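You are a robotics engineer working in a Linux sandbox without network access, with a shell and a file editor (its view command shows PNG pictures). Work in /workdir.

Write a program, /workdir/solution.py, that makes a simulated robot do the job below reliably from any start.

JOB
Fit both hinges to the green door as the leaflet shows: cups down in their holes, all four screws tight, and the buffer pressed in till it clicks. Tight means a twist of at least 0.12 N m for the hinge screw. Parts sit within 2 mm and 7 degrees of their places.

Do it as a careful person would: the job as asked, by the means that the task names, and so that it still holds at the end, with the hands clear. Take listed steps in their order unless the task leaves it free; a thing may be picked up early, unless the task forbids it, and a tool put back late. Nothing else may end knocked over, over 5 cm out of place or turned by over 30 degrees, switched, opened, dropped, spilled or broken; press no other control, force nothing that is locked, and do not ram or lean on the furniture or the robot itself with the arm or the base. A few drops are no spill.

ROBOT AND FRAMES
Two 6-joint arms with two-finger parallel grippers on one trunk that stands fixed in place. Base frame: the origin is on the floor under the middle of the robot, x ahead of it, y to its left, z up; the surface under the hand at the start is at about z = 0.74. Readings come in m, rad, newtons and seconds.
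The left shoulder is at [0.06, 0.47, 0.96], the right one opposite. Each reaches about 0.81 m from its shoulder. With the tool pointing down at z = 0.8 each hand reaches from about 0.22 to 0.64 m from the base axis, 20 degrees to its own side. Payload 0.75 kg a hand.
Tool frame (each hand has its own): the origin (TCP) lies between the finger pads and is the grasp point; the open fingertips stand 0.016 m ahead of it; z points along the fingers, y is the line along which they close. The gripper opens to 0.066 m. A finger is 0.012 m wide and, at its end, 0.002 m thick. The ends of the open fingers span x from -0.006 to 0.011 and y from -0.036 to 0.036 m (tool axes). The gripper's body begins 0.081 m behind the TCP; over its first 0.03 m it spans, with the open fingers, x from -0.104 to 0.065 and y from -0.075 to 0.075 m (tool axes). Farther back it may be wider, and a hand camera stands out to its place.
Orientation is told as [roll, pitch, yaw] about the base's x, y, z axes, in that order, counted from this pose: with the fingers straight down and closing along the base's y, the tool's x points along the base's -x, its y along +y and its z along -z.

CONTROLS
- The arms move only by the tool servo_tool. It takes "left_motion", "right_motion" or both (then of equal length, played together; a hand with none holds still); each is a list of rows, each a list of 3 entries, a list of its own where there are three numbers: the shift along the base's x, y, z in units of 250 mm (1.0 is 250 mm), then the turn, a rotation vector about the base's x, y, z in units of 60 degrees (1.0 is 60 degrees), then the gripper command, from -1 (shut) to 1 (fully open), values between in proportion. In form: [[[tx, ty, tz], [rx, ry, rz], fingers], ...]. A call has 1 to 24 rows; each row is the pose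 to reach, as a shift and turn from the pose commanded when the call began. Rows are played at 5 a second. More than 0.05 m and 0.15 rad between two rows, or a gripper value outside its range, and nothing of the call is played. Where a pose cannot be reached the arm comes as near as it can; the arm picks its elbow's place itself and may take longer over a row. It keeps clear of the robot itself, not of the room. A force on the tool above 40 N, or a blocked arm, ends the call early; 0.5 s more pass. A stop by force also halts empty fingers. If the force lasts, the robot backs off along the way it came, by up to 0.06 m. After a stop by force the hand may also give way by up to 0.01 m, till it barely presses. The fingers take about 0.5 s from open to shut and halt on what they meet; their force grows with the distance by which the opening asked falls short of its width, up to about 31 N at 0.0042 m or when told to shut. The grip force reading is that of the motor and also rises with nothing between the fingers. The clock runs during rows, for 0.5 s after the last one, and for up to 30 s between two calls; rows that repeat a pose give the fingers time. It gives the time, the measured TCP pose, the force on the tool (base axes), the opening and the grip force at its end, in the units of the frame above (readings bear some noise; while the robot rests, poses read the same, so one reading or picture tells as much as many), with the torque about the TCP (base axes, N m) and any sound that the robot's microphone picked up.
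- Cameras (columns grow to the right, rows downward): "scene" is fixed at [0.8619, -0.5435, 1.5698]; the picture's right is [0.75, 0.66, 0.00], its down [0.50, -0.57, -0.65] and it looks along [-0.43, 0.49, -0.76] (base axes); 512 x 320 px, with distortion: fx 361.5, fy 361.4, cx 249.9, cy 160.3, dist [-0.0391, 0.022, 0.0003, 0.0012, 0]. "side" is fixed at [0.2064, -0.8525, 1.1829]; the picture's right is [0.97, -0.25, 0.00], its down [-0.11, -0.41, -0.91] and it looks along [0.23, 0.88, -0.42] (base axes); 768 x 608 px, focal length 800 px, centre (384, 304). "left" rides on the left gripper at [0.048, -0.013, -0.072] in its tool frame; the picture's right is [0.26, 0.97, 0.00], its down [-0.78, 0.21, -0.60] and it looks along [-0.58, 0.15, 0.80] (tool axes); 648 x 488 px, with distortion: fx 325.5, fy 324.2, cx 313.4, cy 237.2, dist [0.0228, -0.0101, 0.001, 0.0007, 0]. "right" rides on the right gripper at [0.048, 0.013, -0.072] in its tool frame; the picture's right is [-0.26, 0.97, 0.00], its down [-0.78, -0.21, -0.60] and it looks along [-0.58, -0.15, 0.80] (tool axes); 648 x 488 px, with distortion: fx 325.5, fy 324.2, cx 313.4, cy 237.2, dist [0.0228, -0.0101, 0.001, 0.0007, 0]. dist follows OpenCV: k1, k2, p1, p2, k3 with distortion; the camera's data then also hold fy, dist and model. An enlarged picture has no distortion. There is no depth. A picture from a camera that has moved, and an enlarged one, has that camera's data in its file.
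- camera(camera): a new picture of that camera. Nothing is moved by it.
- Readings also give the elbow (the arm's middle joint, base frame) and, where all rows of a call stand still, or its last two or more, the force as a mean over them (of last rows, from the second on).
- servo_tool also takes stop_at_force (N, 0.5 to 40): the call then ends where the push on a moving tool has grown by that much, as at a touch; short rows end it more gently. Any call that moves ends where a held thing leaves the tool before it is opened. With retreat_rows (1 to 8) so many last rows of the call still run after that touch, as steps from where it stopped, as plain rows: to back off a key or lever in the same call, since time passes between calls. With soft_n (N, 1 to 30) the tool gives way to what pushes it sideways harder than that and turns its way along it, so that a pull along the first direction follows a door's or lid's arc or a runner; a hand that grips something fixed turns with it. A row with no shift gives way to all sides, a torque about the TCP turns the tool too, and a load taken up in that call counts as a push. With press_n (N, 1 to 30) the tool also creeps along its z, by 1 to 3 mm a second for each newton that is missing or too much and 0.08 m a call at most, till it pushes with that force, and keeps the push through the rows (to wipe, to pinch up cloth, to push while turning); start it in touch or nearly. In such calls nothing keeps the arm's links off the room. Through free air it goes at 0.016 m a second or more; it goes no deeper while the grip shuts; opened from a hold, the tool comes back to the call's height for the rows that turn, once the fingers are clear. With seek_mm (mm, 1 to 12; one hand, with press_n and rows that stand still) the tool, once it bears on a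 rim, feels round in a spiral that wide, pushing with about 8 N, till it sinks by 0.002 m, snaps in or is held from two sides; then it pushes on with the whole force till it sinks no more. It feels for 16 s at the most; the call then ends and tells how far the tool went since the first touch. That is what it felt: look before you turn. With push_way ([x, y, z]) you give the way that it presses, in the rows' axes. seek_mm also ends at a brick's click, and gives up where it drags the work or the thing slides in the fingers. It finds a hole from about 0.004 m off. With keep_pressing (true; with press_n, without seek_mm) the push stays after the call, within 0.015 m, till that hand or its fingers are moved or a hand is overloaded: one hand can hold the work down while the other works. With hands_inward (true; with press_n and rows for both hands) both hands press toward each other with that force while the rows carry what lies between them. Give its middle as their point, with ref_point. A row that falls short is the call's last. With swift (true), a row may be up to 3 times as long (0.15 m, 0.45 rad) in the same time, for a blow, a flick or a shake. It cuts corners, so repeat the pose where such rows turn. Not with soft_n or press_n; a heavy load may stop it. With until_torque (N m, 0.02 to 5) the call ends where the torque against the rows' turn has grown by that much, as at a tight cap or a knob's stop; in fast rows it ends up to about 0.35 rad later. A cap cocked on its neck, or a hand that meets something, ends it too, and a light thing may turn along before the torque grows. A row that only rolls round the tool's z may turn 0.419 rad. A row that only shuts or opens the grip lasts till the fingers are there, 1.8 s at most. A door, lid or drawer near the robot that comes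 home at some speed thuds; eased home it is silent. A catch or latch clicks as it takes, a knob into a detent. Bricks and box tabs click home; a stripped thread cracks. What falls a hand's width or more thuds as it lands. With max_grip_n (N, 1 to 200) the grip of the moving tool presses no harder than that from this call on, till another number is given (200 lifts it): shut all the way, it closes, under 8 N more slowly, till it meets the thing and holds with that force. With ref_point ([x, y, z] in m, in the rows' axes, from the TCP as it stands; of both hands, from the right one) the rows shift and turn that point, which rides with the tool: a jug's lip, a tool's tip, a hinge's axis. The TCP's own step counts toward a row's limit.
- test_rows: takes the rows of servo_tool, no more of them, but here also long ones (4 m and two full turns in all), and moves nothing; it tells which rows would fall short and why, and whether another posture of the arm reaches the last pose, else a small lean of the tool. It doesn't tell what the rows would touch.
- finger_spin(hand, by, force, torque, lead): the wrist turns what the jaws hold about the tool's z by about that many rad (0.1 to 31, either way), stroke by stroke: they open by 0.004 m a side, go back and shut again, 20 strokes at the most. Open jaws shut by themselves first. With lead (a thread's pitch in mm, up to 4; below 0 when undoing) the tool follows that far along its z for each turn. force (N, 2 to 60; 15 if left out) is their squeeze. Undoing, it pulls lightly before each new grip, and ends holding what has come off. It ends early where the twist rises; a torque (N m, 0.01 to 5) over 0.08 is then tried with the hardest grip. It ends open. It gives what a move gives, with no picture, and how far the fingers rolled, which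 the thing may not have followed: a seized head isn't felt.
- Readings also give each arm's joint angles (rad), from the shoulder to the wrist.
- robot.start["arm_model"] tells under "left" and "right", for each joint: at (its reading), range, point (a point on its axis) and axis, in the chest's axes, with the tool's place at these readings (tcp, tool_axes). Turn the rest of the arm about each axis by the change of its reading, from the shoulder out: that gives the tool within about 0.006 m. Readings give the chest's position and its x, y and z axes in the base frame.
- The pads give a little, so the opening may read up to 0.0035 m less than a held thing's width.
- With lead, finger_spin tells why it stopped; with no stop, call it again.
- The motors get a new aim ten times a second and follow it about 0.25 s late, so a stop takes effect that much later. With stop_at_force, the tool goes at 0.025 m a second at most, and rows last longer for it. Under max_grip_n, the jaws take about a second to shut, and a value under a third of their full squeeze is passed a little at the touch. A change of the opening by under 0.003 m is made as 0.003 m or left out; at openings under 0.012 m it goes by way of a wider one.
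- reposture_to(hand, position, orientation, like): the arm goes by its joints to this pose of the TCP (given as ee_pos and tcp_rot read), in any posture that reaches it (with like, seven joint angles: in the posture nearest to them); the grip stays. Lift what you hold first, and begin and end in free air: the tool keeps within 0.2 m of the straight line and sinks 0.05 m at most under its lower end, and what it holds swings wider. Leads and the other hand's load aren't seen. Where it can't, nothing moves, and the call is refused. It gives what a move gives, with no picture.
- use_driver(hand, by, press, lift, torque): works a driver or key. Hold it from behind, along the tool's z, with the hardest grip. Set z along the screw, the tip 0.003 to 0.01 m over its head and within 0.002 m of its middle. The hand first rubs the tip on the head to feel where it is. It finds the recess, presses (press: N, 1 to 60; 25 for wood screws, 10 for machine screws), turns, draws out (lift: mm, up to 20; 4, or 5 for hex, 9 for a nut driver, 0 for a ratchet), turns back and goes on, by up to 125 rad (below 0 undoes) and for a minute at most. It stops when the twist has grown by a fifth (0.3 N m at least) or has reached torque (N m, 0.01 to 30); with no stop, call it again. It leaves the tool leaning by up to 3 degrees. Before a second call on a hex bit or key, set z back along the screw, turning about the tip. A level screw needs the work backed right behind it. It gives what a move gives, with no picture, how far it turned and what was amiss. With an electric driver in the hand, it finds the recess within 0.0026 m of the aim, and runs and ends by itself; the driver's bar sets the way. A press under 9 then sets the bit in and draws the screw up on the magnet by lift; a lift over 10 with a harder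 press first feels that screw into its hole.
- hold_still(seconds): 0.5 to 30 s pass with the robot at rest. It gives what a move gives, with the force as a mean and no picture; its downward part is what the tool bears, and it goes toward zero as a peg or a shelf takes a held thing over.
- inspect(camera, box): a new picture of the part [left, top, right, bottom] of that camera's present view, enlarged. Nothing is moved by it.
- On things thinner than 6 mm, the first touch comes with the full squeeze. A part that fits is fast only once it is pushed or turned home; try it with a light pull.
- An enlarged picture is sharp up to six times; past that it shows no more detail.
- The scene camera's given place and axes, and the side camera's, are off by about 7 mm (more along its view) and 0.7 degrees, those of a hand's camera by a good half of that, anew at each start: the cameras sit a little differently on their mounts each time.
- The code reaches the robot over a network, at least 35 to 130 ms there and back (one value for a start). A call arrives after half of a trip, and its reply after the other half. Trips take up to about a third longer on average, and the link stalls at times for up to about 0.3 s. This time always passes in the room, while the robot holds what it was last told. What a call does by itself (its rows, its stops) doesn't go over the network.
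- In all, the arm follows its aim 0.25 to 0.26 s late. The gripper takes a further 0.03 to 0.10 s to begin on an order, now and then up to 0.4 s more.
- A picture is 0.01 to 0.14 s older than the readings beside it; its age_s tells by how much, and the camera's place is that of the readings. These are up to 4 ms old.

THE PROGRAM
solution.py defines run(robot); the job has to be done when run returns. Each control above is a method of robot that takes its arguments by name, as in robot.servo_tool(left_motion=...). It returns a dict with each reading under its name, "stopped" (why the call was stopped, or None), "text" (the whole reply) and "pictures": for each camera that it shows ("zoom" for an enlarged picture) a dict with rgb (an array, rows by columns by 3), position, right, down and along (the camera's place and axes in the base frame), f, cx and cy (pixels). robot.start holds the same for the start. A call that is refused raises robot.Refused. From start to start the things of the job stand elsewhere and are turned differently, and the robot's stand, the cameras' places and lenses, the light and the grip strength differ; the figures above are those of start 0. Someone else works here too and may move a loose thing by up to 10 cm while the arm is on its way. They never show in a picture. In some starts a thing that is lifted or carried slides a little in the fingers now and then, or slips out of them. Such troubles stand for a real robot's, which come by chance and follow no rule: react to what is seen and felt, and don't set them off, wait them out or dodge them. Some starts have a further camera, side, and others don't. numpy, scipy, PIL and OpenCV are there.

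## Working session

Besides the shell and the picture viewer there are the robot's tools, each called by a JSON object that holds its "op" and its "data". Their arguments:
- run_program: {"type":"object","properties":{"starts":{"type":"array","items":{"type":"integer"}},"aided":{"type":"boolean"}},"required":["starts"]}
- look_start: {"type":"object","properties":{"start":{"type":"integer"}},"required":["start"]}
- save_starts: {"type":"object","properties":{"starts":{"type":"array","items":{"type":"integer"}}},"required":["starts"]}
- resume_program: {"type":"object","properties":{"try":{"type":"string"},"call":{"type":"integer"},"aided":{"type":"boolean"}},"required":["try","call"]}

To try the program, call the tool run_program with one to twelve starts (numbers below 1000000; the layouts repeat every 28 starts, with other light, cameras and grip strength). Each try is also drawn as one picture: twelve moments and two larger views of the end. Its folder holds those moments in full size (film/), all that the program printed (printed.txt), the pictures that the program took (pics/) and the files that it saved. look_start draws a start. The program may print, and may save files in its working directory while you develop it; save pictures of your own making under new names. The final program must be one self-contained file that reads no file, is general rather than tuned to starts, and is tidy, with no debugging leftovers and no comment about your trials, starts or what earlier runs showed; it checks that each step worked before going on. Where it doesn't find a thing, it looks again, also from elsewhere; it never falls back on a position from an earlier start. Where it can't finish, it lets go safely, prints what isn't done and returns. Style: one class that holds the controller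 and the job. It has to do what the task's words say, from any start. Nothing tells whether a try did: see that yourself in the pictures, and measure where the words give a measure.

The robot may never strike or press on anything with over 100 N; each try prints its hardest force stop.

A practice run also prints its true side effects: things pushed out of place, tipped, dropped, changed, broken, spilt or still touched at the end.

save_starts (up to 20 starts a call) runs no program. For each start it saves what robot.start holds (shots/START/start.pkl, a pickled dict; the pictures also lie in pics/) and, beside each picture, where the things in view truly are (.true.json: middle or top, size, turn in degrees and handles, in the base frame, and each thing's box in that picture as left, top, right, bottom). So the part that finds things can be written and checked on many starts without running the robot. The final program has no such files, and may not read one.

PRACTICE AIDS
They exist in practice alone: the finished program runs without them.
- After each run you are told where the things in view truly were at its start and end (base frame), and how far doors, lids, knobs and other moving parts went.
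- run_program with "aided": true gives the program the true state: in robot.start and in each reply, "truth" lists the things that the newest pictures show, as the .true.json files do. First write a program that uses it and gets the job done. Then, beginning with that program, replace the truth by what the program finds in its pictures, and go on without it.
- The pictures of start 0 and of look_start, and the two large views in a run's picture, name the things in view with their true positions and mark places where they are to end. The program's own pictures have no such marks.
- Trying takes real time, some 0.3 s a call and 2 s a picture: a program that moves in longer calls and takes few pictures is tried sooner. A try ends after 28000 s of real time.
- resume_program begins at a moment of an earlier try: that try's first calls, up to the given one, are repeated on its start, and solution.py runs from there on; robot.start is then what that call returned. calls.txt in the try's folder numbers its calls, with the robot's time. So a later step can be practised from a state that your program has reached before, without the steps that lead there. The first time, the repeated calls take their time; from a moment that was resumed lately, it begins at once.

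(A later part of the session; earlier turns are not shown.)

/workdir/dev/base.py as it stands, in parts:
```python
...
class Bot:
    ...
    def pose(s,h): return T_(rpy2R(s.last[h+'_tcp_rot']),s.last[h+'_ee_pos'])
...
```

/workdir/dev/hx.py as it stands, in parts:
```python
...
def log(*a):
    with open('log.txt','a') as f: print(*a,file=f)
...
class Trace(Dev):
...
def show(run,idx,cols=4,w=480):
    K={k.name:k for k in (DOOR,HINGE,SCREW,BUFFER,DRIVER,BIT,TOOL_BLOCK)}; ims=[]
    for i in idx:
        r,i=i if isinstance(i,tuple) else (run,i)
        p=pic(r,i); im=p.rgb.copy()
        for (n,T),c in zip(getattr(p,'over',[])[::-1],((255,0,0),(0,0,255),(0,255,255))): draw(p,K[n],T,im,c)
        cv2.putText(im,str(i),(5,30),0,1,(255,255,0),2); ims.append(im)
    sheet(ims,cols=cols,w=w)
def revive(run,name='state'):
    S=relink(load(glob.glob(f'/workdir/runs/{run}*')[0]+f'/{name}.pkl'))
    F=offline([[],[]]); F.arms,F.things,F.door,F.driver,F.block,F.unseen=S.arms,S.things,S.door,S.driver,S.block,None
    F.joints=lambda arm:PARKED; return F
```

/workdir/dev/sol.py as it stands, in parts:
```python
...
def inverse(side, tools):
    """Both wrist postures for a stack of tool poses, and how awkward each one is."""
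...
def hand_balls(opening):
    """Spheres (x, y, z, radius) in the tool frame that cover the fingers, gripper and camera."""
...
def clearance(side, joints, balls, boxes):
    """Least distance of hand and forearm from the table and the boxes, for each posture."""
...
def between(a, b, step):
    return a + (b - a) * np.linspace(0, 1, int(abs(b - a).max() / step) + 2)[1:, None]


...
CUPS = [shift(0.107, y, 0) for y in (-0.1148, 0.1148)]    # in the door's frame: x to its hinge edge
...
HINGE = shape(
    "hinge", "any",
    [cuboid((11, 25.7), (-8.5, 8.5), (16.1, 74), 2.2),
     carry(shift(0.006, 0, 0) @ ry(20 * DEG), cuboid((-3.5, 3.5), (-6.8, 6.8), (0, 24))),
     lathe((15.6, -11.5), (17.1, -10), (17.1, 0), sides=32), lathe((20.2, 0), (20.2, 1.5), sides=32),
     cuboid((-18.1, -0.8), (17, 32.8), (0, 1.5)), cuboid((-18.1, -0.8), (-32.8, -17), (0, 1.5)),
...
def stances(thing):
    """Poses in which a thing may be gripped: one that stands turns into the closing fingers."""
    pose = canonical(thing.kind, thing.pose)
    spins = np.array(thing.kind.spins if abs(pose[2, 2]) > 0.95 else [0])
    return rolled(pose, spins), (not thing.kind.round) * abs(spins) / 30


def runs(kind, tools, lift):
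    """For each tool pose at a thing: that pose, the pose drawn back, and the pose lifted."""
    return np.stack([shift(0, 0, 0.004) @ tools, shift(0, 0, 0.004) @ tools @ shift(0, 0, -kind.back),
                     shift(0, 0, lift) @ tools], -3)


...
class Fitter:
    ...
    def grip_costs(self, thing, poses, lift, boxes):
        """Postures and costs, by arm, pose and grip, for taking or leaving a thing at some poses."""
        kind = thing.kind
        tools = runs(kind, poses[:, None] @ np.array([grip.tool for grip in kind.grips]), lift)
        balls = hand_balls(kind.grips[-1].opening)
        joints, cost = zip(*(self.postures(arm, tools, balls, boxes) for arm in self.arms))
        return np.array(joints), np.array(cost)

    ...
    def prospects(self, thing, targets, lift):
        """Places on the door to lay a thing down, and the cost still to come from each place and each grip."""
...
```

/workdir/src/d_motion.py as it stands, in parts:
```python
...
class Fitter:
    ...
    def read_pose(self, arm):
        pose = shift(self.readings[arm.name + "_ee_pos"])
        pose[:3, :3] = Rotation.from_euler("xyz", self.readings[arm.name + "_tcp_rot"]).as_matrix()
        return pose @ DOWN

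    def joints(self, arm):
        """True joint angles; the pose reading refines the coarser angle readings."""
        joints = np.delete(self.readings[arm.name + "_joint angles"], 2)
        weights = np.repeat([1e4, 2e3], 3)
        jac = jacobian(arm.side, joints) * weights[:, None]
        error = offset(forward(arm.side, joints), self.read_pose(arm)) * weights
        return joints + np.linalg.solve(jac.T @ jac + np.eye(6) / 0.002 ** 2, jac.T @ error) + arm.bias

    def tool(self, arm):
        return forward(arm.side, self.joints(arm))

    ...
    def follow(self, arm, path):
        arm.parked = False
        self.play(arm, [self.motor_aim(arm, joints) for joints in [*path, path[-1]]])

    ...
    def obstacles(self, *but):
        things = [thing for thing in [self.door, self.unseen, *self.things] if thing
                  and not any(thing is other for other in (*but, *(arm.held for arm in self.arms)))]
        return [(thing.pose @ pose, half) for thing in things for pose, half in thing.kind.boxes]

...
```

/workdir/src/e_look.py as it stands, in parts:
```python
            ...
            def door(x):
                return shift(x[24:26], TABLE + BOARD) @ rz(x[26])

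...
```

```bash
cd /workdir/runs; grep -v ' dab' 041_start0/log.txt | cut -c1-200 | sed -n '151,200p' | grep -v 'door False\|stands False'; sed -n '/^248 door/,/^260/p' 041_start0/log.txt | grep dab;  for s in 1 4; do echo == $s; grep -v ' dab' 041_start$s/log.txt | cut -c1-200 | head -50; done; echo == 3; grep -v ' dab' 041_start3/log.txt | cut -c1-200 | head -50
```

```text
378 STEP set screw 4 stand t=800 real=838
381 examine screw [651. 135. 761.] True 0.78
381 grip screw left rough z [0.75 0.   0.67] x [ 0.7  0.  -0.7] q [ 0.7  0.9  1.3 -1.1  0.6 -1.6]
385 refine screw True 0.50 pic 101
394 hold True 0.44 w 9.5 [-1.4  0.1 -1.9] [ 0.6  0.4 -1. ] pic 102
395 FAIL the left arm was stopped: stopped in row 11 (left hand): the arm was blocked; the commanded pose is now the measured one
396 STEP set screw 4 set_aside t=844 real=882
397 FAIL the left arm was stopped: stopped in row 9 (left hand): the arm was blocked; the commanded pose is now the measured one
398 STEP set screw 4 park t=848 real=890
399 FAIL the left arm was stopped: stopped in row 4 (left hand): the arm was blocked; the commanded pose is now the measured one
400 STEP set screw 4 park t=851 real=896
END ['set screw 4', 'set screw 1', 'set screw 2', 'tighten screw 1', 'tighten screw 2', 'tighten screw 3', 'tighten screw 4', 'set the buffer', 'press the buffer in'] 400 calls real 896 850.9
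250    dab [-0.7  1.3 -0.5] deep 0 
251    dab [ 0.5 -1.7  1.7] deep 0 
252    dab [ 1.7 -0.7  0.9] deep 0 
254    dab [ 3.6 -0.7  2.3] deep 0.004 
256    dab [-0.4 -0.1  0.7] deep 0.004 
258    dab [ 1.  -0.1  2.6] deep 0.004 
== 1
  0 STEP find the parts and the tools survey t=0 real=0
 58 examine hinge [835. 232. 770.] False 0.24
 74 STEP fit hinge 1 fit_hinge t=240 real=245
 74 grip hinge right fine z [ 0.57  0.   -0.82] x [0.8 0.  0.6] q [ 1.2  0.7  1.4 -0.3  0.5  0.1]
 77 refine hinge True 0.53 pic 27
 84 hold True 0.50 w 17.2 [0.2 1.7 0.3] [-0.7 -0.  -0.7] pic 28
 87 hold True 0.47 w 17.2 [0.2 1.9 0.4] [-0.8 -0.  -0.5] pic 29
 89 door True 0.77 [ 454.7 -101.1] -0.27 pic 30
101 door True 1.00 [ 454.9 -101.4] -0.33 pic 31
101 seated True 0.72 [-0.1  0.3 -0.3] [-0.1 -0.4 -0.9] [([0.562, 0.312, 0.783], 157.0, 0), ([0.565, -0.215, 0.789], -90.0, 0), ([0.455, -0.1, 0.749], -90.0, 0)]
101 STEP fit hinge 2 fit_hinge t=284 real=288
101 FAIL no grip brings the hinge to its place
102 STEP fit hinge 2 fit_hinge t=287 real=290
106 examine hinge [564. 308. 757.] True 0.52
108 examine hinge [564. 308. 782.] True 0.56
108 FAIL no grip brings the hinge to its place
109 STEP fit hinge 2 fit_hinge t=320 real=333
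111 examine hinge [564. 306. 757.] True 0.59
111 FAIL no grip brings the hinge to its place
112 STEP fit hinge 2 fit_hinge t=332 real=349
114 examine hinge [564. 308. 757.] True 0.59
114 FAIL no grip brings the hinge to its place
115 STEP fit hinge 2 fit_hinge t=342 real=365
117 examine hinge [564. 308. 757.] True 0.61
117 FAIL no grip brings the hinge to its place
118 STEP fit hinge 2 fit_hinge t=354 real=383
120 examine hinge [564. 308. 757.] True 0.61
120 FAIL no grip brings the hinge to its place
121 STEP fit hinge 2 fit_hinge t=360 real=392
123 examine hinge [564. 307. 757.] True 0.60
123 FAIL no grip brings the hinge to its place
124 STEP fit hinge 2 park t=372 real=408
125 STEP fit hinge 2 park t=376 real=411
END ['fit hinge 2', 'set screw 3', 'set screw 4', 'set screw 1', 'set screw 2', 'tighten screw 1', 'tighten screw 2', 'tighten screw 3', 'tighten screw 4', 'set the buffer', 'press the buffer in'] 125
== 4
  0 STEP find the parts and the tools survey t=0 real=0
 59 examine hinge [ 445. -355.  757.] False 0.21
 83 STEP fit hinge 1 fit_hinge t=249 real=231
 83 grip hinge left fine z [-0.97  0.   -0.26] x [ 0.3  0.  -1. ] q [ 0.2  0.9  1.5 -0.5 -0.6  0.3]
 87 refine hinge True 0.68 pic 29
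 95 hold True 0.58 w 17.1 [-0.2 -1.1 -0.2] [-4.5 -0.3  1. ] pic 30
 97 hold True 0.55 w 17.1 [-0.1 -0.3  0.1] [-5.1 -0.4  1.6] pic 31
104 refine hinge True 0.61 pic 32
104 set down
104 grip hinge right fine z [ 0.82  0.   -0.57] x [0.6 0.  0.8] q [0.4 0.6 1.6 1.1 1.2 1. ]
109 refine hinge True 0.60 pic 33
115 hold False 0.14 w 17.1 [-0.  -0.3  0. ] [ 0.  -0.  -0.5] pic 34
117 hold False 0.18 w 17.1 [-0.  -0.3  0. ] [ 0.  -0.  -0.5] pic 35
119 door True 0.79 [500.    1.5] 0.21 pic 36
135 door True 1.00 [499.6   1.7] 0.10 pic 37
135 seated True 0.69 [-0.2 -0.4  0.1] [ 0.3 -0.6 -0.3] [([0.515, 0.451, 0.783], -171.0, 0), ([0.614, -0.116, 0.789], -90.0, 0), ([0.505, 0.0, 0.749], -90.0, 0)]
135 STEP fit hinge 2 fit_hinge t=351 real=329
135 grip hinge left fine z [ 0.82  0.   -0.57] x [0.6 0.  0.8] q [-0.4  0.7  1.6  1.   1.3  0.8]
142 refine hinge True 0.59 pic 38
151 hold True 0.42 w 17.1 [-0.3  0.4 -0.1] [-0.1  0.  -0.4] pic 39
152 FAIL reposture_to was refused: it found no way there; nothing moved
152 STEP fit hinge 2 fit_hinge t=390 real=362
152 FAIL servo_tool was refused: row 1 steps farther than a row can; nothing moved
152 STEP fit hinge 2 fit_hinge t=390 real=362
152 FAIL servo_tool was refused: row 1 steps farther than a row can; nothing moved
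152 STEP fit hinge 2 fit_hinge t=390 real=362
152 FAIL servo_tool was refused: row 1 steps farther than a row can; nothing moved
152 STEP fit hinge 2 fit_hinge t=390 real=363
152 FAIL servo_tool was refused: row 1 steps farther than a row can; nothing moved
152 STEP fit hinge 2 fit_hinge t=390 real=363
152 FAIL servo_tool was refused: row 1 steps farther than a row can; nothing moved
152 STEP fit hinge 2 fit_hinge t=390 real=363
152 FAIL servo_tool was refused: row 1 steps farther than a row can; nothing moved
152 STEP fit hinge 2 set_aside t=390 real=364
152 FAIL servo_tool was refused: row 1 steps farther than a row can; nothing moved
152 STEP fit hinge 2 park t=390 real=364
152 FAIL servo_tool was refused: row 1 steps farther than a row can; nothing moved
152 STEP fit hinge 2 park t=390 real=365
END ['fit hinge 2', 'set screw 3', 'set screw 4', 'set screw 1', 'set screw 2', 'tighten screw 1', 'tighten screw 2', 'tighten screw 3', 'tighten screw 4', 'set the buffer', 'press the buffer in'] 152
== 3
  0 STEP find the parts and the tools survey t=0 real=0
 68 examine screw [ 335. -460.  743.] False 0.26
 72 STEP fit hinge 1 fit_hinge t=227 real=224
 72 grip hinge left fine z [ 0.97  0.   -0.26] x [-0.3  0.  -1. ] q [ 0.5  0.6  2.2  0.7 -1.1 -0.2]
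 77 refine hinge True 0.48 pic 26
 86 hold False 0.21 w 17.2 [ 0. -0.  0.] [-0.1  0.  -0.2] pic 27
 89 hold False 0.21 w 17.2 [ 0. -0.  0.] [-0.1  0.  -0.2] pic 28
 96 refine hinge True 0.39 pic 29
 96 set down
 96 grip hinge right fine z [ 0.82  0.   -0.57] x [0.6 0.  0.8] q [ 1.3  0.6  1.6 -0.8  0.7  1.5]
103 refine hinge True 0.51 pic 30
111 hold False 0.29 w 17.2 [ 0.  -0.1  0. ] [ 0.8 -0.   0. ] pic 31
114 hold False 0.21 w 17.2 [ 0.  -0.1  0. ] [ 0.8 -0.   0. ] pic 32
116 door True 0.82 [447.7 100.8] -0.20 pic 33
134 door True 0.99 [447.6 101.6] -0.22 pic 34
134 seated True 0.68 [ 0.  -0.5  0.2] [ 0.6 -0.6  0. ] [([0.485, 0.599, 0.762], 18.0, 90), ([0.565, -0.015, 0.789], -90.0, 0), ([0.455, 0.1, 0.749], -90.0, 0)]
134 STEP fit hinge 2 fit_hinge t=357 real=356
134 grip hinge left rough z [ 0.73 -0.68 -0.09] x [-0.1  0.1 -1. ] q [-0.4  0.5  1.7  0.1  1.   1.4]
140 refine hinge True 0.53 pic 35
148 grip hinge left rough z [ 0.73 -0.68 -0.09] x [-0.1  0.1 -1. ] q [-0.4  0.5  1.7  0.1  1.   1.4]
150 refine hinge True 0.54 pic 36
158 grip hinge left rough z [ 0.66 -0.62 -0.42] x [-0.3  0.3 -0.9] q [-0.6  0.6  1.6  0.4  1.2  1.1]
160 refine hinge True 0.54 pic 37
167 grip hinge left rough z [ 0.42 -0.39 -0.82] x [ 0.6 -0.6  0.6] q [-0.8  0.9  1.4  0.8  1.5 -2.4]
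170 refine hinge True 0.54 pic 38
178 grip hinge left rough z [ 0.52 -0.48 -0.71] x [ 0.5 -0.5  0.7] q [-0.7  0.8  1.5  0.7  1.4 -2.3]
180 refine hinge True 0.56 pic 39
187 grip hinge left rough z [ 0.66 -0.62 -0.42] x [-0.3  0.3 -0.9] q [-0.6  0.6  1.6  0.4  1.2  1.1]
190 refine hinge True 0.60 pic 40
197 grip hinge left rough z [ 0.73 -0.68 -0.09] x [-0.1  0.1 -1. ] q [-0.4  0.5  1.7  0.1  1.   1.4]
199 refine hinge True 0.54 pic 41
207 grip hinge left rough z [ 0.71 -0.66 -0.26] x [-0.2  0.2 -1. ] q [-0.5  0.6  1.6  0.3  1.1  1.2]
209 refine hinge True 0.56 pic 42
217 grip hinge left rough z [ 0.6  -0.56 -0.57] x [-0.4  0.4 -0.8] q [-0.7  0.7  1.6  0.6  1.3  0.9]
219 refine hinge True 0.67 pic 43
226 grip hinge left rough z [ 0.52 -0.48 -0.71] x [ 0.5 -0.5  0.7] q [-0.7  0.8  1.5  0.7  1.4 -2.3]
229 refine hinge True 0.54 pic 44
236 grip hinge left rough z [ 0.6  -0.56 -0.57] x [ 0.4 -0.4  0.8] q [-0.7  0.7  1.5  0.6  1.3 -2.2]
238 refine hinge True 0.57 pic 45
246 grip hinge left rough z [ 0.73 -0.68 -0.09] x [-0.1  0.1 -1. ] q [-0.4  0.5  1.7  0.1  1.   1.4]
249 refine hinge True 0.54 pic 46
256 FAIL the hinge does not come into a grip that serves
257 STEP fit hinge 2 fit_hinge t=584 real=520
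257 grip hinge left rough z [ 0.42 -0.39 -0.82] x [ 0.6 -0.6  0.6] q [-0.8  0.9  1.4  0.8  1.5 -2.4]
260 refine hinge True 0.54 pic 47
267 grip hinge left rough z [ 0.66 -0.62 -0.42] x [-0.3  0.3 -0.9] q [-0.6  0.6  1.6  0.4  1.2  1.1]
270 refine hinge True 0.54 pic 48
277 grip hinge left rough z [ 0.66 -0.62 -0.42] x [ 0.3 -0.3  0.9] q [-0.6  0.6  1.6  0.4  1.2 -2.1]
280 refine hinge True 0.51 pic 49
287 grip hinge left rough z [ 0.71 -0.66 -0.26] x [-0.2  0.2 -1. ] q [-0.5  0.6  1.6  0.3  1.1  1.2]
```

```bash
cd /workdir; python3 -c "
import sys; sys.path.insert(0,'dev')
from hx import *
show('041_start0',[58,59,60,61,76,77,78,79],w=440)"
```

```text
(no output)
```

View /workdir/tmp/a.png

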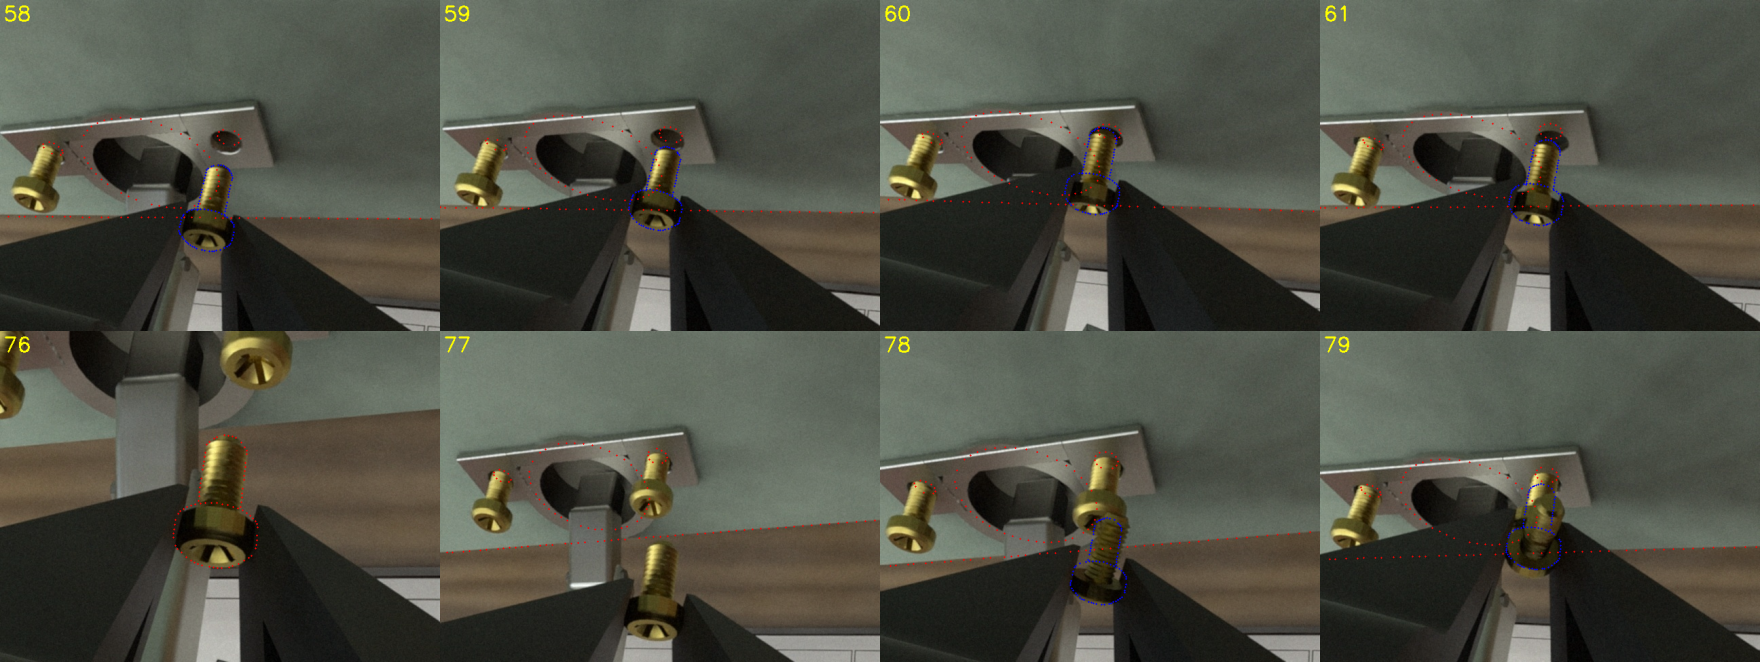

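```bash
cd /workdir/runs; tail -n 14 041_start4/calls.txt | cut -c1-330; tail -5 041_start4/printed.txt | cut -c1-300; ls 041_start4 | grep -v '^p[0-9]'; sed -n '/^134 STEP/,/^160/p' 041_start3/log.txt | cut -c1-150; cd ..; python3 -c "
import sys; sys.path.insert(0,'dev')
from hx import *
show('041_start3',[35,36,37,38,26,27,31,('041_start4',34)],w=440)"
```

```text
139 365.8 s servo_tool
140 371.3 s servo_tool
141 373.1 s servo_tool
142 373.2 s inspect
143 374.8 s servo_tool
144 376.4 s servo_tool
145 378.1 s servo_tool
146 379.7 s servo_tool
147 381.3 s servo_tool
148 383.0 s servo_tool
149 384.6 s servo_tool
150 386.1 s servo_tool
151 386.2 s inspect
152 390.0 s servo_tool
not done: tighten screw 2
not done: tighten screw 3
not done: tighten screw 4
not done: set the buffer
not done: press the buffer in
calls.txt
film
film.png
log.txt
pics
printed.txt
solution.py
state.pkl
134 STEP fit hinge 2 fit_hinge t=357 real=356
134 grip hinge left rough z [ 0.73 -0.68 -0.09] x [-0.1  0.1 -1. ] q [-0.4  0.5  1.7  0.1  1.   1.4]
140 refine hinge True 0.53 pic 35
142    dab [-1.  -1.9 -2.4] deep 0 
143    dab [ 1.4 -0.4  1.2] deep 0 
144    dab [-0.   1.8  1.1] deep 0.0 
145    dab [-0.   0.6 -0.5] deep 0.0 
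148 grip hinge left rough z [ 0.73 -0.68 -0.09] x [-0.1  0.1 -1. ] q [-0.4  0.5  1.7  0.1  1.   1.4]
150 refine hinge True 0.54 pic 36
152    dab [ 0.9 -0.  -1.5] deep 0 
153    dab [-0.4 -0.3  0.4] deep 0 
154    dab [-0.9 -2.4 -1.2] deep 0.0 
155    dab [ 0.8 -0.  -0.3] deep 0.0 
158 grip hinge left rough z [ 0.66 -0.62 -0.42] x [-0.3  0.3 -0.9] q [-0.6  0.6  1.6  0.4  1.2  1.1]
160 refine hinge True 0.54 pic 37
```

View /workdir/tmp/a.png

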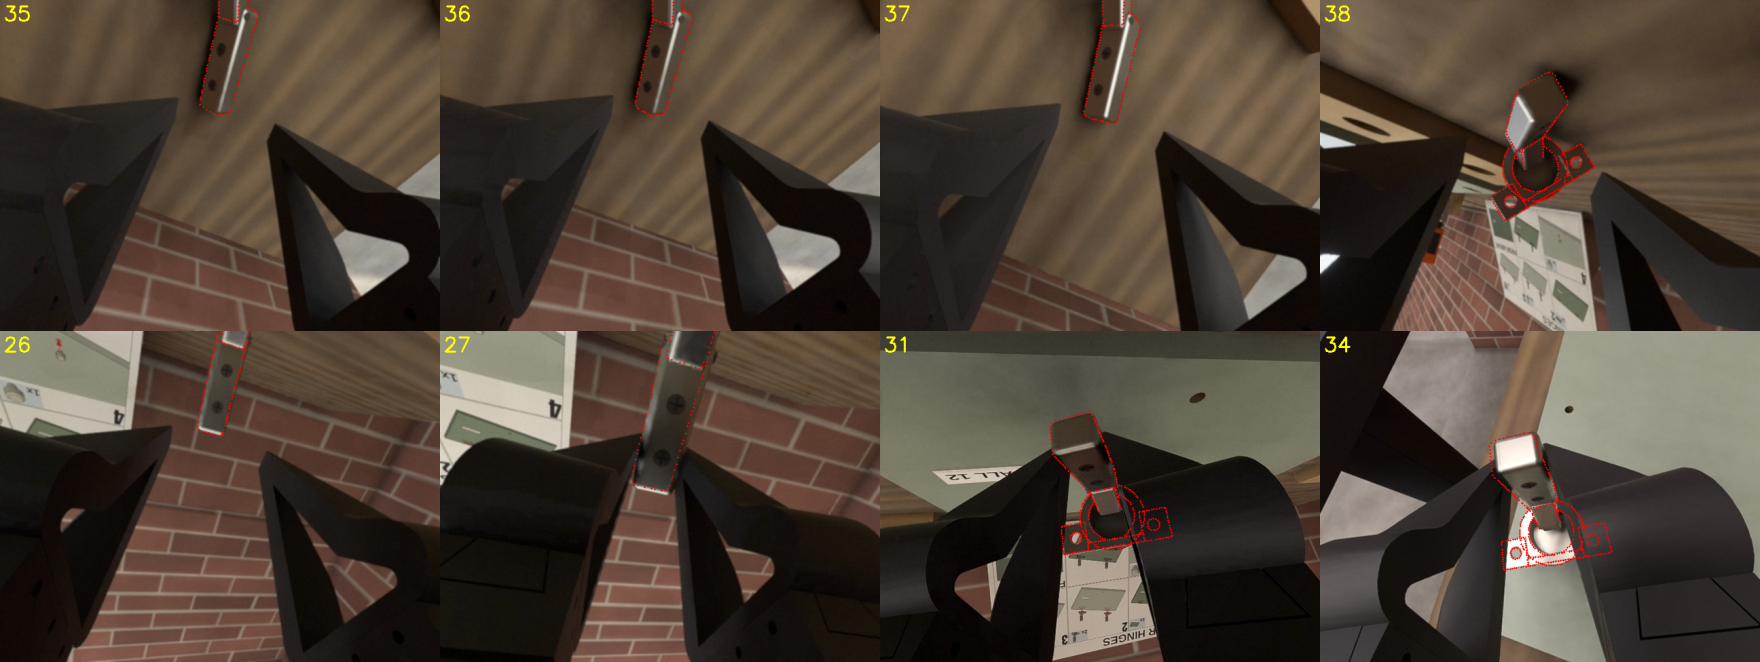

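```bash
cd /workdir/runs; grep -rih "short" --include=*.txt . | cut -c1-400 | sort | uniq -c | sort -rn | head -8; cd ..; cat > tmp/q.py <<'EOF'
import sys; sys.path.insert(0,'dev')
from hx import *
F=revive('041_start4'); a=F.arms[0]
print(a.command, a.grip.hold)
print(inverse(1,a.command))
F=revive('041_start1')
h=[t for t in F.things if t.kind is HINGE and t.seat is None][0]
print(h.pose, [(t.kind.name,t.pose[:3,3].round(3)) for t in F.things])
pl,fp,fg=F.prospects(h,[F.door.pose@CUPS[1]],HINGE.lift)
print(np.isfinite(fg).sum(1), np.isfinite(fp).sum(), len(pl))
poses,extra=stances(h)
for boxes in (F.obstacles(h),None):
    j,c=F.grip_costs(h,poses,.035,boxes); print(np.isfinite(c).sum((1,2)), np.isfinite(c+fg[:,None]).sum((1,2)))
j,c=F.grip_costs(h,np.array([F.door.pose@CUPS[1]]),.035,F.obstacles(h)); print(c[:,0].round(1))
EOF
python3 tmp/q.py
```

```text
      1 right hand would fall short: row 1 (row 1: the arm is stretched; short by 0.063 m and 0.0 rad; no clear posture reaches the last pose from here; it does with the tool turned by [0.0, -0.524, 0.0] rad about the base axes)
[[ 0.58  0.08  0.81  0.62]
 [ 0.08 -1.    0.04  0.13]
 [ 0.81  0.05 -0.58  0.87]
 [ 0.    0.    0.    1.  ]] [[ 0.58 -0.    0.82 -0.05]
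 [ 0.   -1.   -0.    0.  ]
 [ 0.82  0.01 -0.58  0.03]
 [ 0.    0.    0.    1.  ]]
(array([[ 0.72,  0.84,  1.19, -1.13,  0.67, -1.55],
       [ 0.72,  0.84,  1.19,  2.01, -0.67,  1.6 ]]), array([0., 0.]))
[[-0.39  0.92  0.    0.56]
 [-0.92 -0.39 -0.    0.31]
 [-0.   -0.    1.    0.75]
 [ 0.    0.    0.    1.  ]] [('leaflet', array([ 0.68, -0.  ,  0.74])), ('hinge block', array([0.47, 0.21, 0.74])), ('screw block', array([ 0.39, -0.4 ,  0.74])), ('tool block', array([ 0.61, -0.42,  0.75])), ('driver', array([ 0.61, -0.42,  0.74])), ('hinge', array([ 0.56, -0.22,  0.76])), ('hinge', array([0.56, 0.31, 0.75])), ('screw', array([ 0.31, -0.32,  0.74])), ('screw', array([ 0.3 , -0.22,  0.74])), ('screw', array([ 0.61, -0.32,  0.74])), ('screw', array([ 0.42, -0.51,  0.74])), ('buffer', array([ 0.27, -0.4 ,  0.75]))]
[0 0] 0 506
[225   0] [0 0]
[247   0] [0 0]
[[inf inf inf inf inf inf inf inf inf inf inf inf inf inf inf inf inf inf inf inf inf inf inf inf inf inf inf inf inf inf inf inf inf inf inf inf inf inf inf inf inf inf inf inf inf inf inf inf inf
  inf inf inf inf inf inf inf inf inf inf inf inf inf inf inf inf inf inf inf inf inf inf inf inf inf inf inf inf inf inf inf inf inf inf inf inf inf inf inf inf inf inf inf inf inf inf inf inf inf
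  inf inf inf inf inf inf inf inf inf inf inf inf inf inf inf inf inf inf inf inf inf inf inf inf inf inf inf inf inf inf inf inf inf inf inf inf inf inf inf inf inf inf inf inf inf inf inf 1.4 inf
  0.7 inf inf inf inf inf 0.5 inf inf inf inf inf inf inf inf inf inf inf inf inf inf]
 [inf inf inf inf inf inf inf inf inf inf inf inf inf inf inf inf inf inf inf inf inf inf inf inf inf inf inf inf inf inf inf inf inf inf inf inf inf inf inf inf inf inf inf inf inf inf inf inf inf
  inf inf inf inf inf inf inf inf inf inf inf inf inf inf inf inf inf inf inf inf inf inf inf inf inf inf inf inf inf inf inf inf inf inf inf inf inf inf inf inf inf inf inf inf inf inf inf inf inf
  inf inf inf inf inf inf inf inf inf inf inf inf inf inf inf inf inf inf inf inf inf inf inf inf inf 0.9 inf inf inf inf inf 0.6 inf inf inf inf inf inf inf inf inf inf inf inf inf inf inf inf inf
  inf inf inf inf inf inf inf inf inf inf inf inf inf inf inf inf inf inf inf inf inf]]
```

```bash
cd /workdir; cat > tmp/q.py <<'EOF'
import sys; sys.path.insert(0,'dev')
from hx import *
F=revive('041_start1')
h=[t for t in F.things if t.kind is HINGE and t.seat is None][0]
T=F.door.pose@CUPS[1]
for k,g in enumerate(HINGE.grips):
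    if not g.fine or g.tool[0,2]<.3 : continue
    tools=runs(HINGE,T@g.tool,.035)
    q,c=inverse(1,tools)
    b=np.argmin(np.nan_to_num(c,posinf=9).sum(1))
    print(k,g.tool[:3,2].round(2),g.tool[:3,0].round(1),q[b,0].round(2),c[b].round(1),(clearance(1,q[b],hand_balls(.044),F.obstacles(h))*1e3).round())
EOF
python3 tmp/q.py
```

```text
22 [ 0.42  0.   -0.91] [0.9 0.  0.4] [ 0.82  1.3   0.2  -0.32  1.34 -2.31] [inf inf inf] [51. 96. 80.]
23 [ 0.42  0.   -0.91] [-0.9  0.  -0.4] [ 0.81  1.3   0.2  -0.32  1.35  0.83] [inf inf inf] [50. 95. 80.]
24 [ 0.57  0.   -0.82] [0.8 0.  0.6] [ 0.85  1.33  0.2  -0.48  1.22 -2.22] [inf 2.6 inf] [53. 94. 83.]
25 [ 0.57  0.   -0.82] [-0.8  0.  -0.6] [ 0.85  1.32  0.2  -0.47  1.22  0.91] [inf inf inf] [52. 94. 83.]
26 [ 0.71  0.   -0.71] [0.7 0.  0.7] [ 0.89  1.14  0.66 -0.75  0.93 -1.92] [inf 0.8 inf] [53. 88. 84.]
27 [ 0.71  0.   -0.71] [-0.7  0.  -0.7] [ 0.88  1.15  0.62 -0.73  0.95  1.19] [inf 0.9 inf] [53. 88. 84.]
28 [ 0.82  0.   -0.57] [0.6 0.  0.8] [ 0.92  1.1   0.83 -1.07  0.83 -1.62] [inf 0.3 1.5] [26. 55. 57.]
29 [ 0.82  0.   -0.57] [-0.6  0.  -0.8] [ 0.91  1.11  0.81 -1.05  0.84  1.49] [inf 0.4 1.6] [54. 82. 85.]
30 [ 0.91  0.   -0.42] [0.4 0.  0.9] [ 0.94  1.12  0.91 -1.38  0.84 -1.33] [inf 0.4 1.2] [-2. 20. 29.]
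31 [ 0.91  0.   -0.42] [-0.4  0.  -0.9] [ 0.94  1.11  0.9  -1.37  0.84  1.79] [inf 0.3 1.2] [36. 57. 67.]
32 [ 0.97  0.   -0.26] [0.3 0.  1. ] [ 0.96  1.17  0.94 -1.65  0.91 -1.09] [inf 0.7 inf] [-28. -15.   3.]
33 [ 0.97  0.   -0.26] [-0.3  0.  -1. ] [ 0.96  1.16  0.94 -1.64  0.91  2.03] [inf 0.6 inf] [18. 31. 49.]
34 [ 1.    0.   -0.09] [0.1 0.  1. ] [ 0.97  1.25  0.9  -1.86  1.02 -0.94] [inf inf inf] [-34. -30. -21.]
35 [ 1.    0.   -0.09] [-0.1  0.  -1. ] [ 0.97  1.23  0.91 -1.85  1.02  2.2 ] [inf inf inf] [ 1.  5. 32.]
36 [ 0.57  0.   -0.82] [0.8 0.  0.6] [ 0.86  1.32  0.2  -0.48  1.23 -2.22] [inf 2.4 inf] [57. 98. 88.]
37 [ 0.57  0.   -0.82] [-0.8  0.  -0.6] [ 0.85  1.32  0.2  -0.47  1.23  0.91] [inf inf inf] [57. 98. 87.]
40 [ 0.71  0.   -0.71] [0.7 0.  0.7] [ 0.89  1.12  0.69 -0.76  0.92 -1.91] [inf 0.7 2.4] [56. 92. 87.]
41 [ 0.71  0.   -0.71] [-0.7  0.  -0.7] [ 0.89  1.13  0.65 -0.74  0.94  1.2 ] [inf 0.8 inf] [56. 92. 87.]
44 [ 0.82  0.   -0.57] [0.6 0.  0.8] [ 0.92  1.09  0.86 -1.07  0.83 -1.61] [inf 0.3 1.3] [29. 58. 60.]
45 [ 0.82  0.   -0.57] [-0.6  0.  -0.8] [ 0.92  1.09  0.83 -1.05  0.84  1.5 ] [inf 0.3 1.4] [56. 85. 87.]
48 [ 0.91  0.   -0.42] [0.4 0.  0.9] [ 0.95  1.1   0.94 -1.39  0.84 -1.31] [inf 0.3 1. ] [ 1. 22. 32.]
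49 [ 0.91  0.   -0.42] [-0.4  0.  -0.9] [ 0.94  1.1   0.93 -1.37  0.84  1.8 ] [inf 0.3 1. ] [38. 60. 69.]
52 [ 0.97  0.   -0.26] [0.3 0.  1. ] [ 0.97  1.15  0.96 -1.65  0.92 -1.08] [inf 0.6 inf] [-27. -14.   4.]
53 [ 0.97  0.   -0.26] [-0.3  0.  -1. ] [ 0.96  1.14  0.96 -1.65  0.91  2.05] [inf 0.6 1.1] [20. 32. 51.]
56 [ 1.    0.   -0.09] [0.1 0.  1. ] [ 0.97  1.24  0.93 -1.86  1.03 -0.92] [inf inf inf] [-34. -30. -21.]
57 [ 1.    0.   -0.09] [-0.1  0.  -1. ] [ 0.97  1.22  0.94 -1.85  1.03  2.21] [inf inf inf] [ 1.  6. 32.]
60 [1.   0.   0.09] [-0.1  0.   1. ] [ 0.97  1.34  0.83 -2.02  1.14 -0.84] [inf inf inf] [-56. -61. -25.]
61 [1.   0.   0.09] [ 0.1  0.  -1. ] [ 0.97  1.32  0.86 -2.02  1.15  2.3 ] [inf inf inf] [-16. -20.  15.]
64 [0.97 0.   0.26] [-0.3  0.   1. ] [ 0.96  1.49  0.65 -2.15  1.24 -0.82] [inf inf inf] [-75. -88. -44.]
65 [0.97 0.   0.26] [ 0.3  0.  -1. ] [ 0.97  1.46  0.7  -2.15  1.25  2.34] [inf inf inf] [-29. -40.  -0.]
68 [0.91 0.   0.42] [-0.4  0.   0.9] [ 0.94  1.77  0.2  -2.25  1.23 -0.91] [inf inf inf] [ -89. -112.  -60.]
69 [0.91 0.   0.42] [ 0.4  0.  -0.9] [ 0.95  1.74  0.22 -2.25  1.24  2.23] [inf inf inf] [-43. -64. -30.]
72 [0.82 0.   0.57] [-0.6  0.   0.8] [ 0.92  1.81  0.2  -2.42  1.35 -0.83] [inf inf inf] [ -90. -121.  -65.]
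73 [0.82 0.   0.57] [ 0.6  0.  -0.8] [ 0.92  1.8   0.2  -2.41  1.35  2.31] [inf inf inf] [-66. -97. -40.]
76 [0.71 0.   0.71] [-0.7  0.   0.7] [ 0.89  1.83  0.2  -2.56  1.48 -0.77] [inf inf inf] [ -84. -118.  -61.]
77 [0.71 0.   0.71] [ 0.7  0.  -0.7] [ 0.89  1.83  0.2  -2.56  1.48  2.37] [inf inf inf] [ -82. -116.  -58.]
80 [0.57 0.   0.82] [-0.8  0.   0.6] [ 0.85  1.85  0.2  -2.7   1.61 -0.73] [inf inf inf] [ -94. -128.  -72.]
81 [0.57 0.   0.82] [ 0.8  0.  -0.6] [ 0.86  1.85  0.2  -2.7   1.61  2.41] [inf inf inf] [ -92. -127.  -70.]
```

```bash
cd /workdir; cp dev/exp.py dev/exp_whole.py; cat > dev/exp.py <<'EOF'
from hx import *
def run(robot):
    F=Trace(robot); a=F.arms[0]; a.opening=0
    old=F.call
    def call(c,**k):
        r=old(c,**k); log(c,len(k.get('left_motion',[])),r['stopped'],'|',r['text'][:700].replace('\n',' / '),F.joints(a).round(2)); return r
    F.call=call
    q0=F.joints(a); log(q0, [k for k in robot.start])
    goal=np.array([.72,.84,1.19,2.01,-.67,1.6])
    for g in (goal,q0-[0,.1,0,0,0,0],goal):
        try: F.follow(a,between(F.joints(a),g,.09))
        except Exception as e: log('ERR',e); a.command=F.read_pose(a)
EOF
```

```text
(no output)
```

{"op": "resume_program", "data": {"try": "041_start4", "call": 151, "aided": true}}

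```text
start 4: the program ran to its end; ended at 400 s after 3 calls; force stops 0; side effects: dr hinge0 is still touched; picture: runs/042_start4/film.png
truly, at the start (base frame, m): concealed hinge middle [0.515, 0.451, 0.783], turned -171.0 degrees; concealed hinge middle [0.767, 0.273, 0.783], turned 64.0 degrees; hinge screw middle [0.576, -0.331, 0.744], turned 92.0 degrees; hinge screw middle [0.345, -0.121, 0.744], turned 128.0 degrees; hinge screw middle [0.404, -0.451, 0.744], turned -171.0 degrees; hinge screw middle [0.359, -0.063, 0.744], turned 97.0 degrees; door buffer middle [0.448, -0.362, 0.748], turned -37.0 degrees; screw block middle [0.445, -0.3, 0.749], turned -90.0 degrees; cross screwdriver middle [0.659, -0.391, 0.841], turned -115.0 degrees; electric cross screwdriver middle [0.693, -0.315, 0.899], turned -115.0 degrees; way bar (green end pushed in: it drives in; red: o middle [0.689, -0.313, 0.848], slid to 0.005 (shut -0.005, open 0.005); electric cross screwdriver shaft middle [0.694, -0.315, 0.795], turned to -0.0 degrees (shut 0.0, open 360.0); tool block middle [0.676, -0.354, 0.775], turned -115.0 degrees; hinge block middle [0.515, 0.31, 0.749], turned -90.0 degrees
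truly, at the end (base frame, m): concealed hinge middle [0.687, 0.224, 0.871], turned -120.0 degrees; concealed hinge middle [0.614, -0.116, 0.789], turned -90.0 degrees; hinge screw middle [0.576, -0.331, 0.744], turned 92.0 degrees; hinge screw middle [0.345, -0.121, 0.744], turned 128.0 degrees; hinge screw middle [0.404, -0.451, 0.744], turned -171.0 degrees; hinge screw middle [0.359, -0.063, 0.744], turned 97.0 degrees; door buffer middle [0.448, -0.362, 0.748], turned -37.0 degrees; hinge block middle [0.515, 0.31, 0.749], turned -90.0 degrees; leaflet middle [0.862, -0.013, 0.873], turned -99.0 degrees; wall unit door middle [0.505, 0.0, 0.749], turned -90.0 degrees; screw block middle [0.445, -0.3, 0.749], turned -90.0 degrees
truly, parts that move: way bar (green end pushed in: it drives in; red: o slides from -5 (shut) to 5 (open) mm: 5 at the start, 5 to 5 on the way, 5 at the end; electric cross screwdriver shaft turns from 0 (shut) to 360 (open) degrees: -0 at the start, -0 to -0 on the way, -0 at the end
```

```bash
cd /workdir; cat runs/042*/log.txt | cut -c1-900
```

```text
[-0.33  0.64  1.69  1.07  1.21  0.87] ['stopped', 'text', 't', 'left_ee_pos', 'left_tcp_rot', 'left_wrist_force', 'left_ft_torque', 'left_width', 'left_grip_force', 'left_joint angles', 'left_elbow', 'right_ee_pos', 'right_tcp_rot', 'right_wrist_force', 'right_ft_torque', 'right_width', 'right_grip_force', 'right_joint angles', 'right_elbow', 'chest position', 'chest axes', '1.00 times; it has an f, cx and cy of its own', 'truth', 'pictures', 'arm_model']
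servo_tool 22 None | t: 391.3 / left_ee_pos: [0.6203, 0.1254, 0.8742] / left_tcp_rot: [0.085, 0.953, -3.002] / left_wrist_force: [-4.2, 3.5, 0.1] / left_ft_torque: [0.08, -0.05, -0.05] / left_width: 0.0171 / left_grip_force: 33.1 / left_joint angles: [0.723, 0.82, 0.0, 1.206, 1.998, -0.665, 1.604] / left_elbow: [0.255, 0.2981, 1.1209] / right_ee_pos: [0.2452, -0.4556, 1.0657] / right_tcp_rot: [-0.078, -0.447, 0.225] / right_wrist_force: [0.0, 0.4, 1.0] / right_ft_torque: [0.03, -0.03, -0.02] / right_width: 0.0659 / right_grip_force: 0.0 / right_joint angles: [0.106, -0.895, 0.0, 2.295, -0.028, 1.292, -0.099] / right_elbow: [-0.1362, -0.491, 1.1938] / left joints allow a turn about the tool's z of: [4.538, -1.396] / chest position: [-0.0001, -0.0,  [ 0.72  0.82  1.2   2.   -0.67  1.6 ]
servo_tool 22 None | t: 396.3 / left_ee_pos: [0.5357, 0.4524, 0.8907] / left_tcp_rot: [-0.176, 0.955, 1.684] / left_wrist_force: [4.1, 0.5, -2.2] / left_ft_torque: [0.0, 0.04, 0.09] / left_width: 0.0171 / left_grip_force: 33.2 / left_joint angles: [-0.316, 0.543, 0.0, 1.679, 1.075, 1.211, 0.892] / left_elbow: [0.256, 0.5341, 1.1862] / right_ee_pos: [0.2452, -0.4557, 1.0657] / right_tcp_rot: [-0.078, -0.447, 0.225] / right_wrist_force: [-0.4, 0.5, -0.1] / right_ft_torque: [0.03, 0.0, 0.01] / right_width: 0.0659 / right_grip_force: 0.0 / right_joint angles: [0.106, -0.895, 0.0, 2.295, -0.028, 1.292, -0.099] / right_elbow: [-0.1362, -0.491, 1.1938] / left joints allow a turn about the tool's z of: [3.84, -2.094] / chest position: [-0.0001, -0.0, 0.96 [-0.32  0.54  1.68  1.07  1.21  0.89]
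servo_tool 22 None | t: 399.9 / left_ee_pos: [0.6925, 0.2375, 0.8984] / left_tcp_rot: [-0.195, 1.036, 2.555] / left_wrist_force: [-3.1, 1.6, 2.9] / left_ft_torque: [-0.01, 0.03, -0.05] / left_width: 0.0171 / left_grip_force: 32.7 / left_joint angles: [0.349, 0.712, 0.0, 1.384, 1.768, 0.01, 1.253] / left_elbow: [0.2861, 0.388, 1.1479] / left hand out of reach, approached as far as the arm can: row 14 (row 14: the arm can't take that pose from this posture; short by 0.009 m and 0.035 rad) / right_ee_pos: [0.2451, -0.4557, 1.0657] / right_tcp_rot: [-0.078, -0.447, 0.225] / right_wrist_force: [0.1, 0.8, 0.4] / right_ft_torque: [0.02, 0.01, -0.02] / right_width: 0.0659 / right_grip_force: 0.0 / right_joint angles: [0.106, -0.895, 0.0, 2.295, -0.028 [0.35 0.71 1.38 1.77 0.01 1.25]
```

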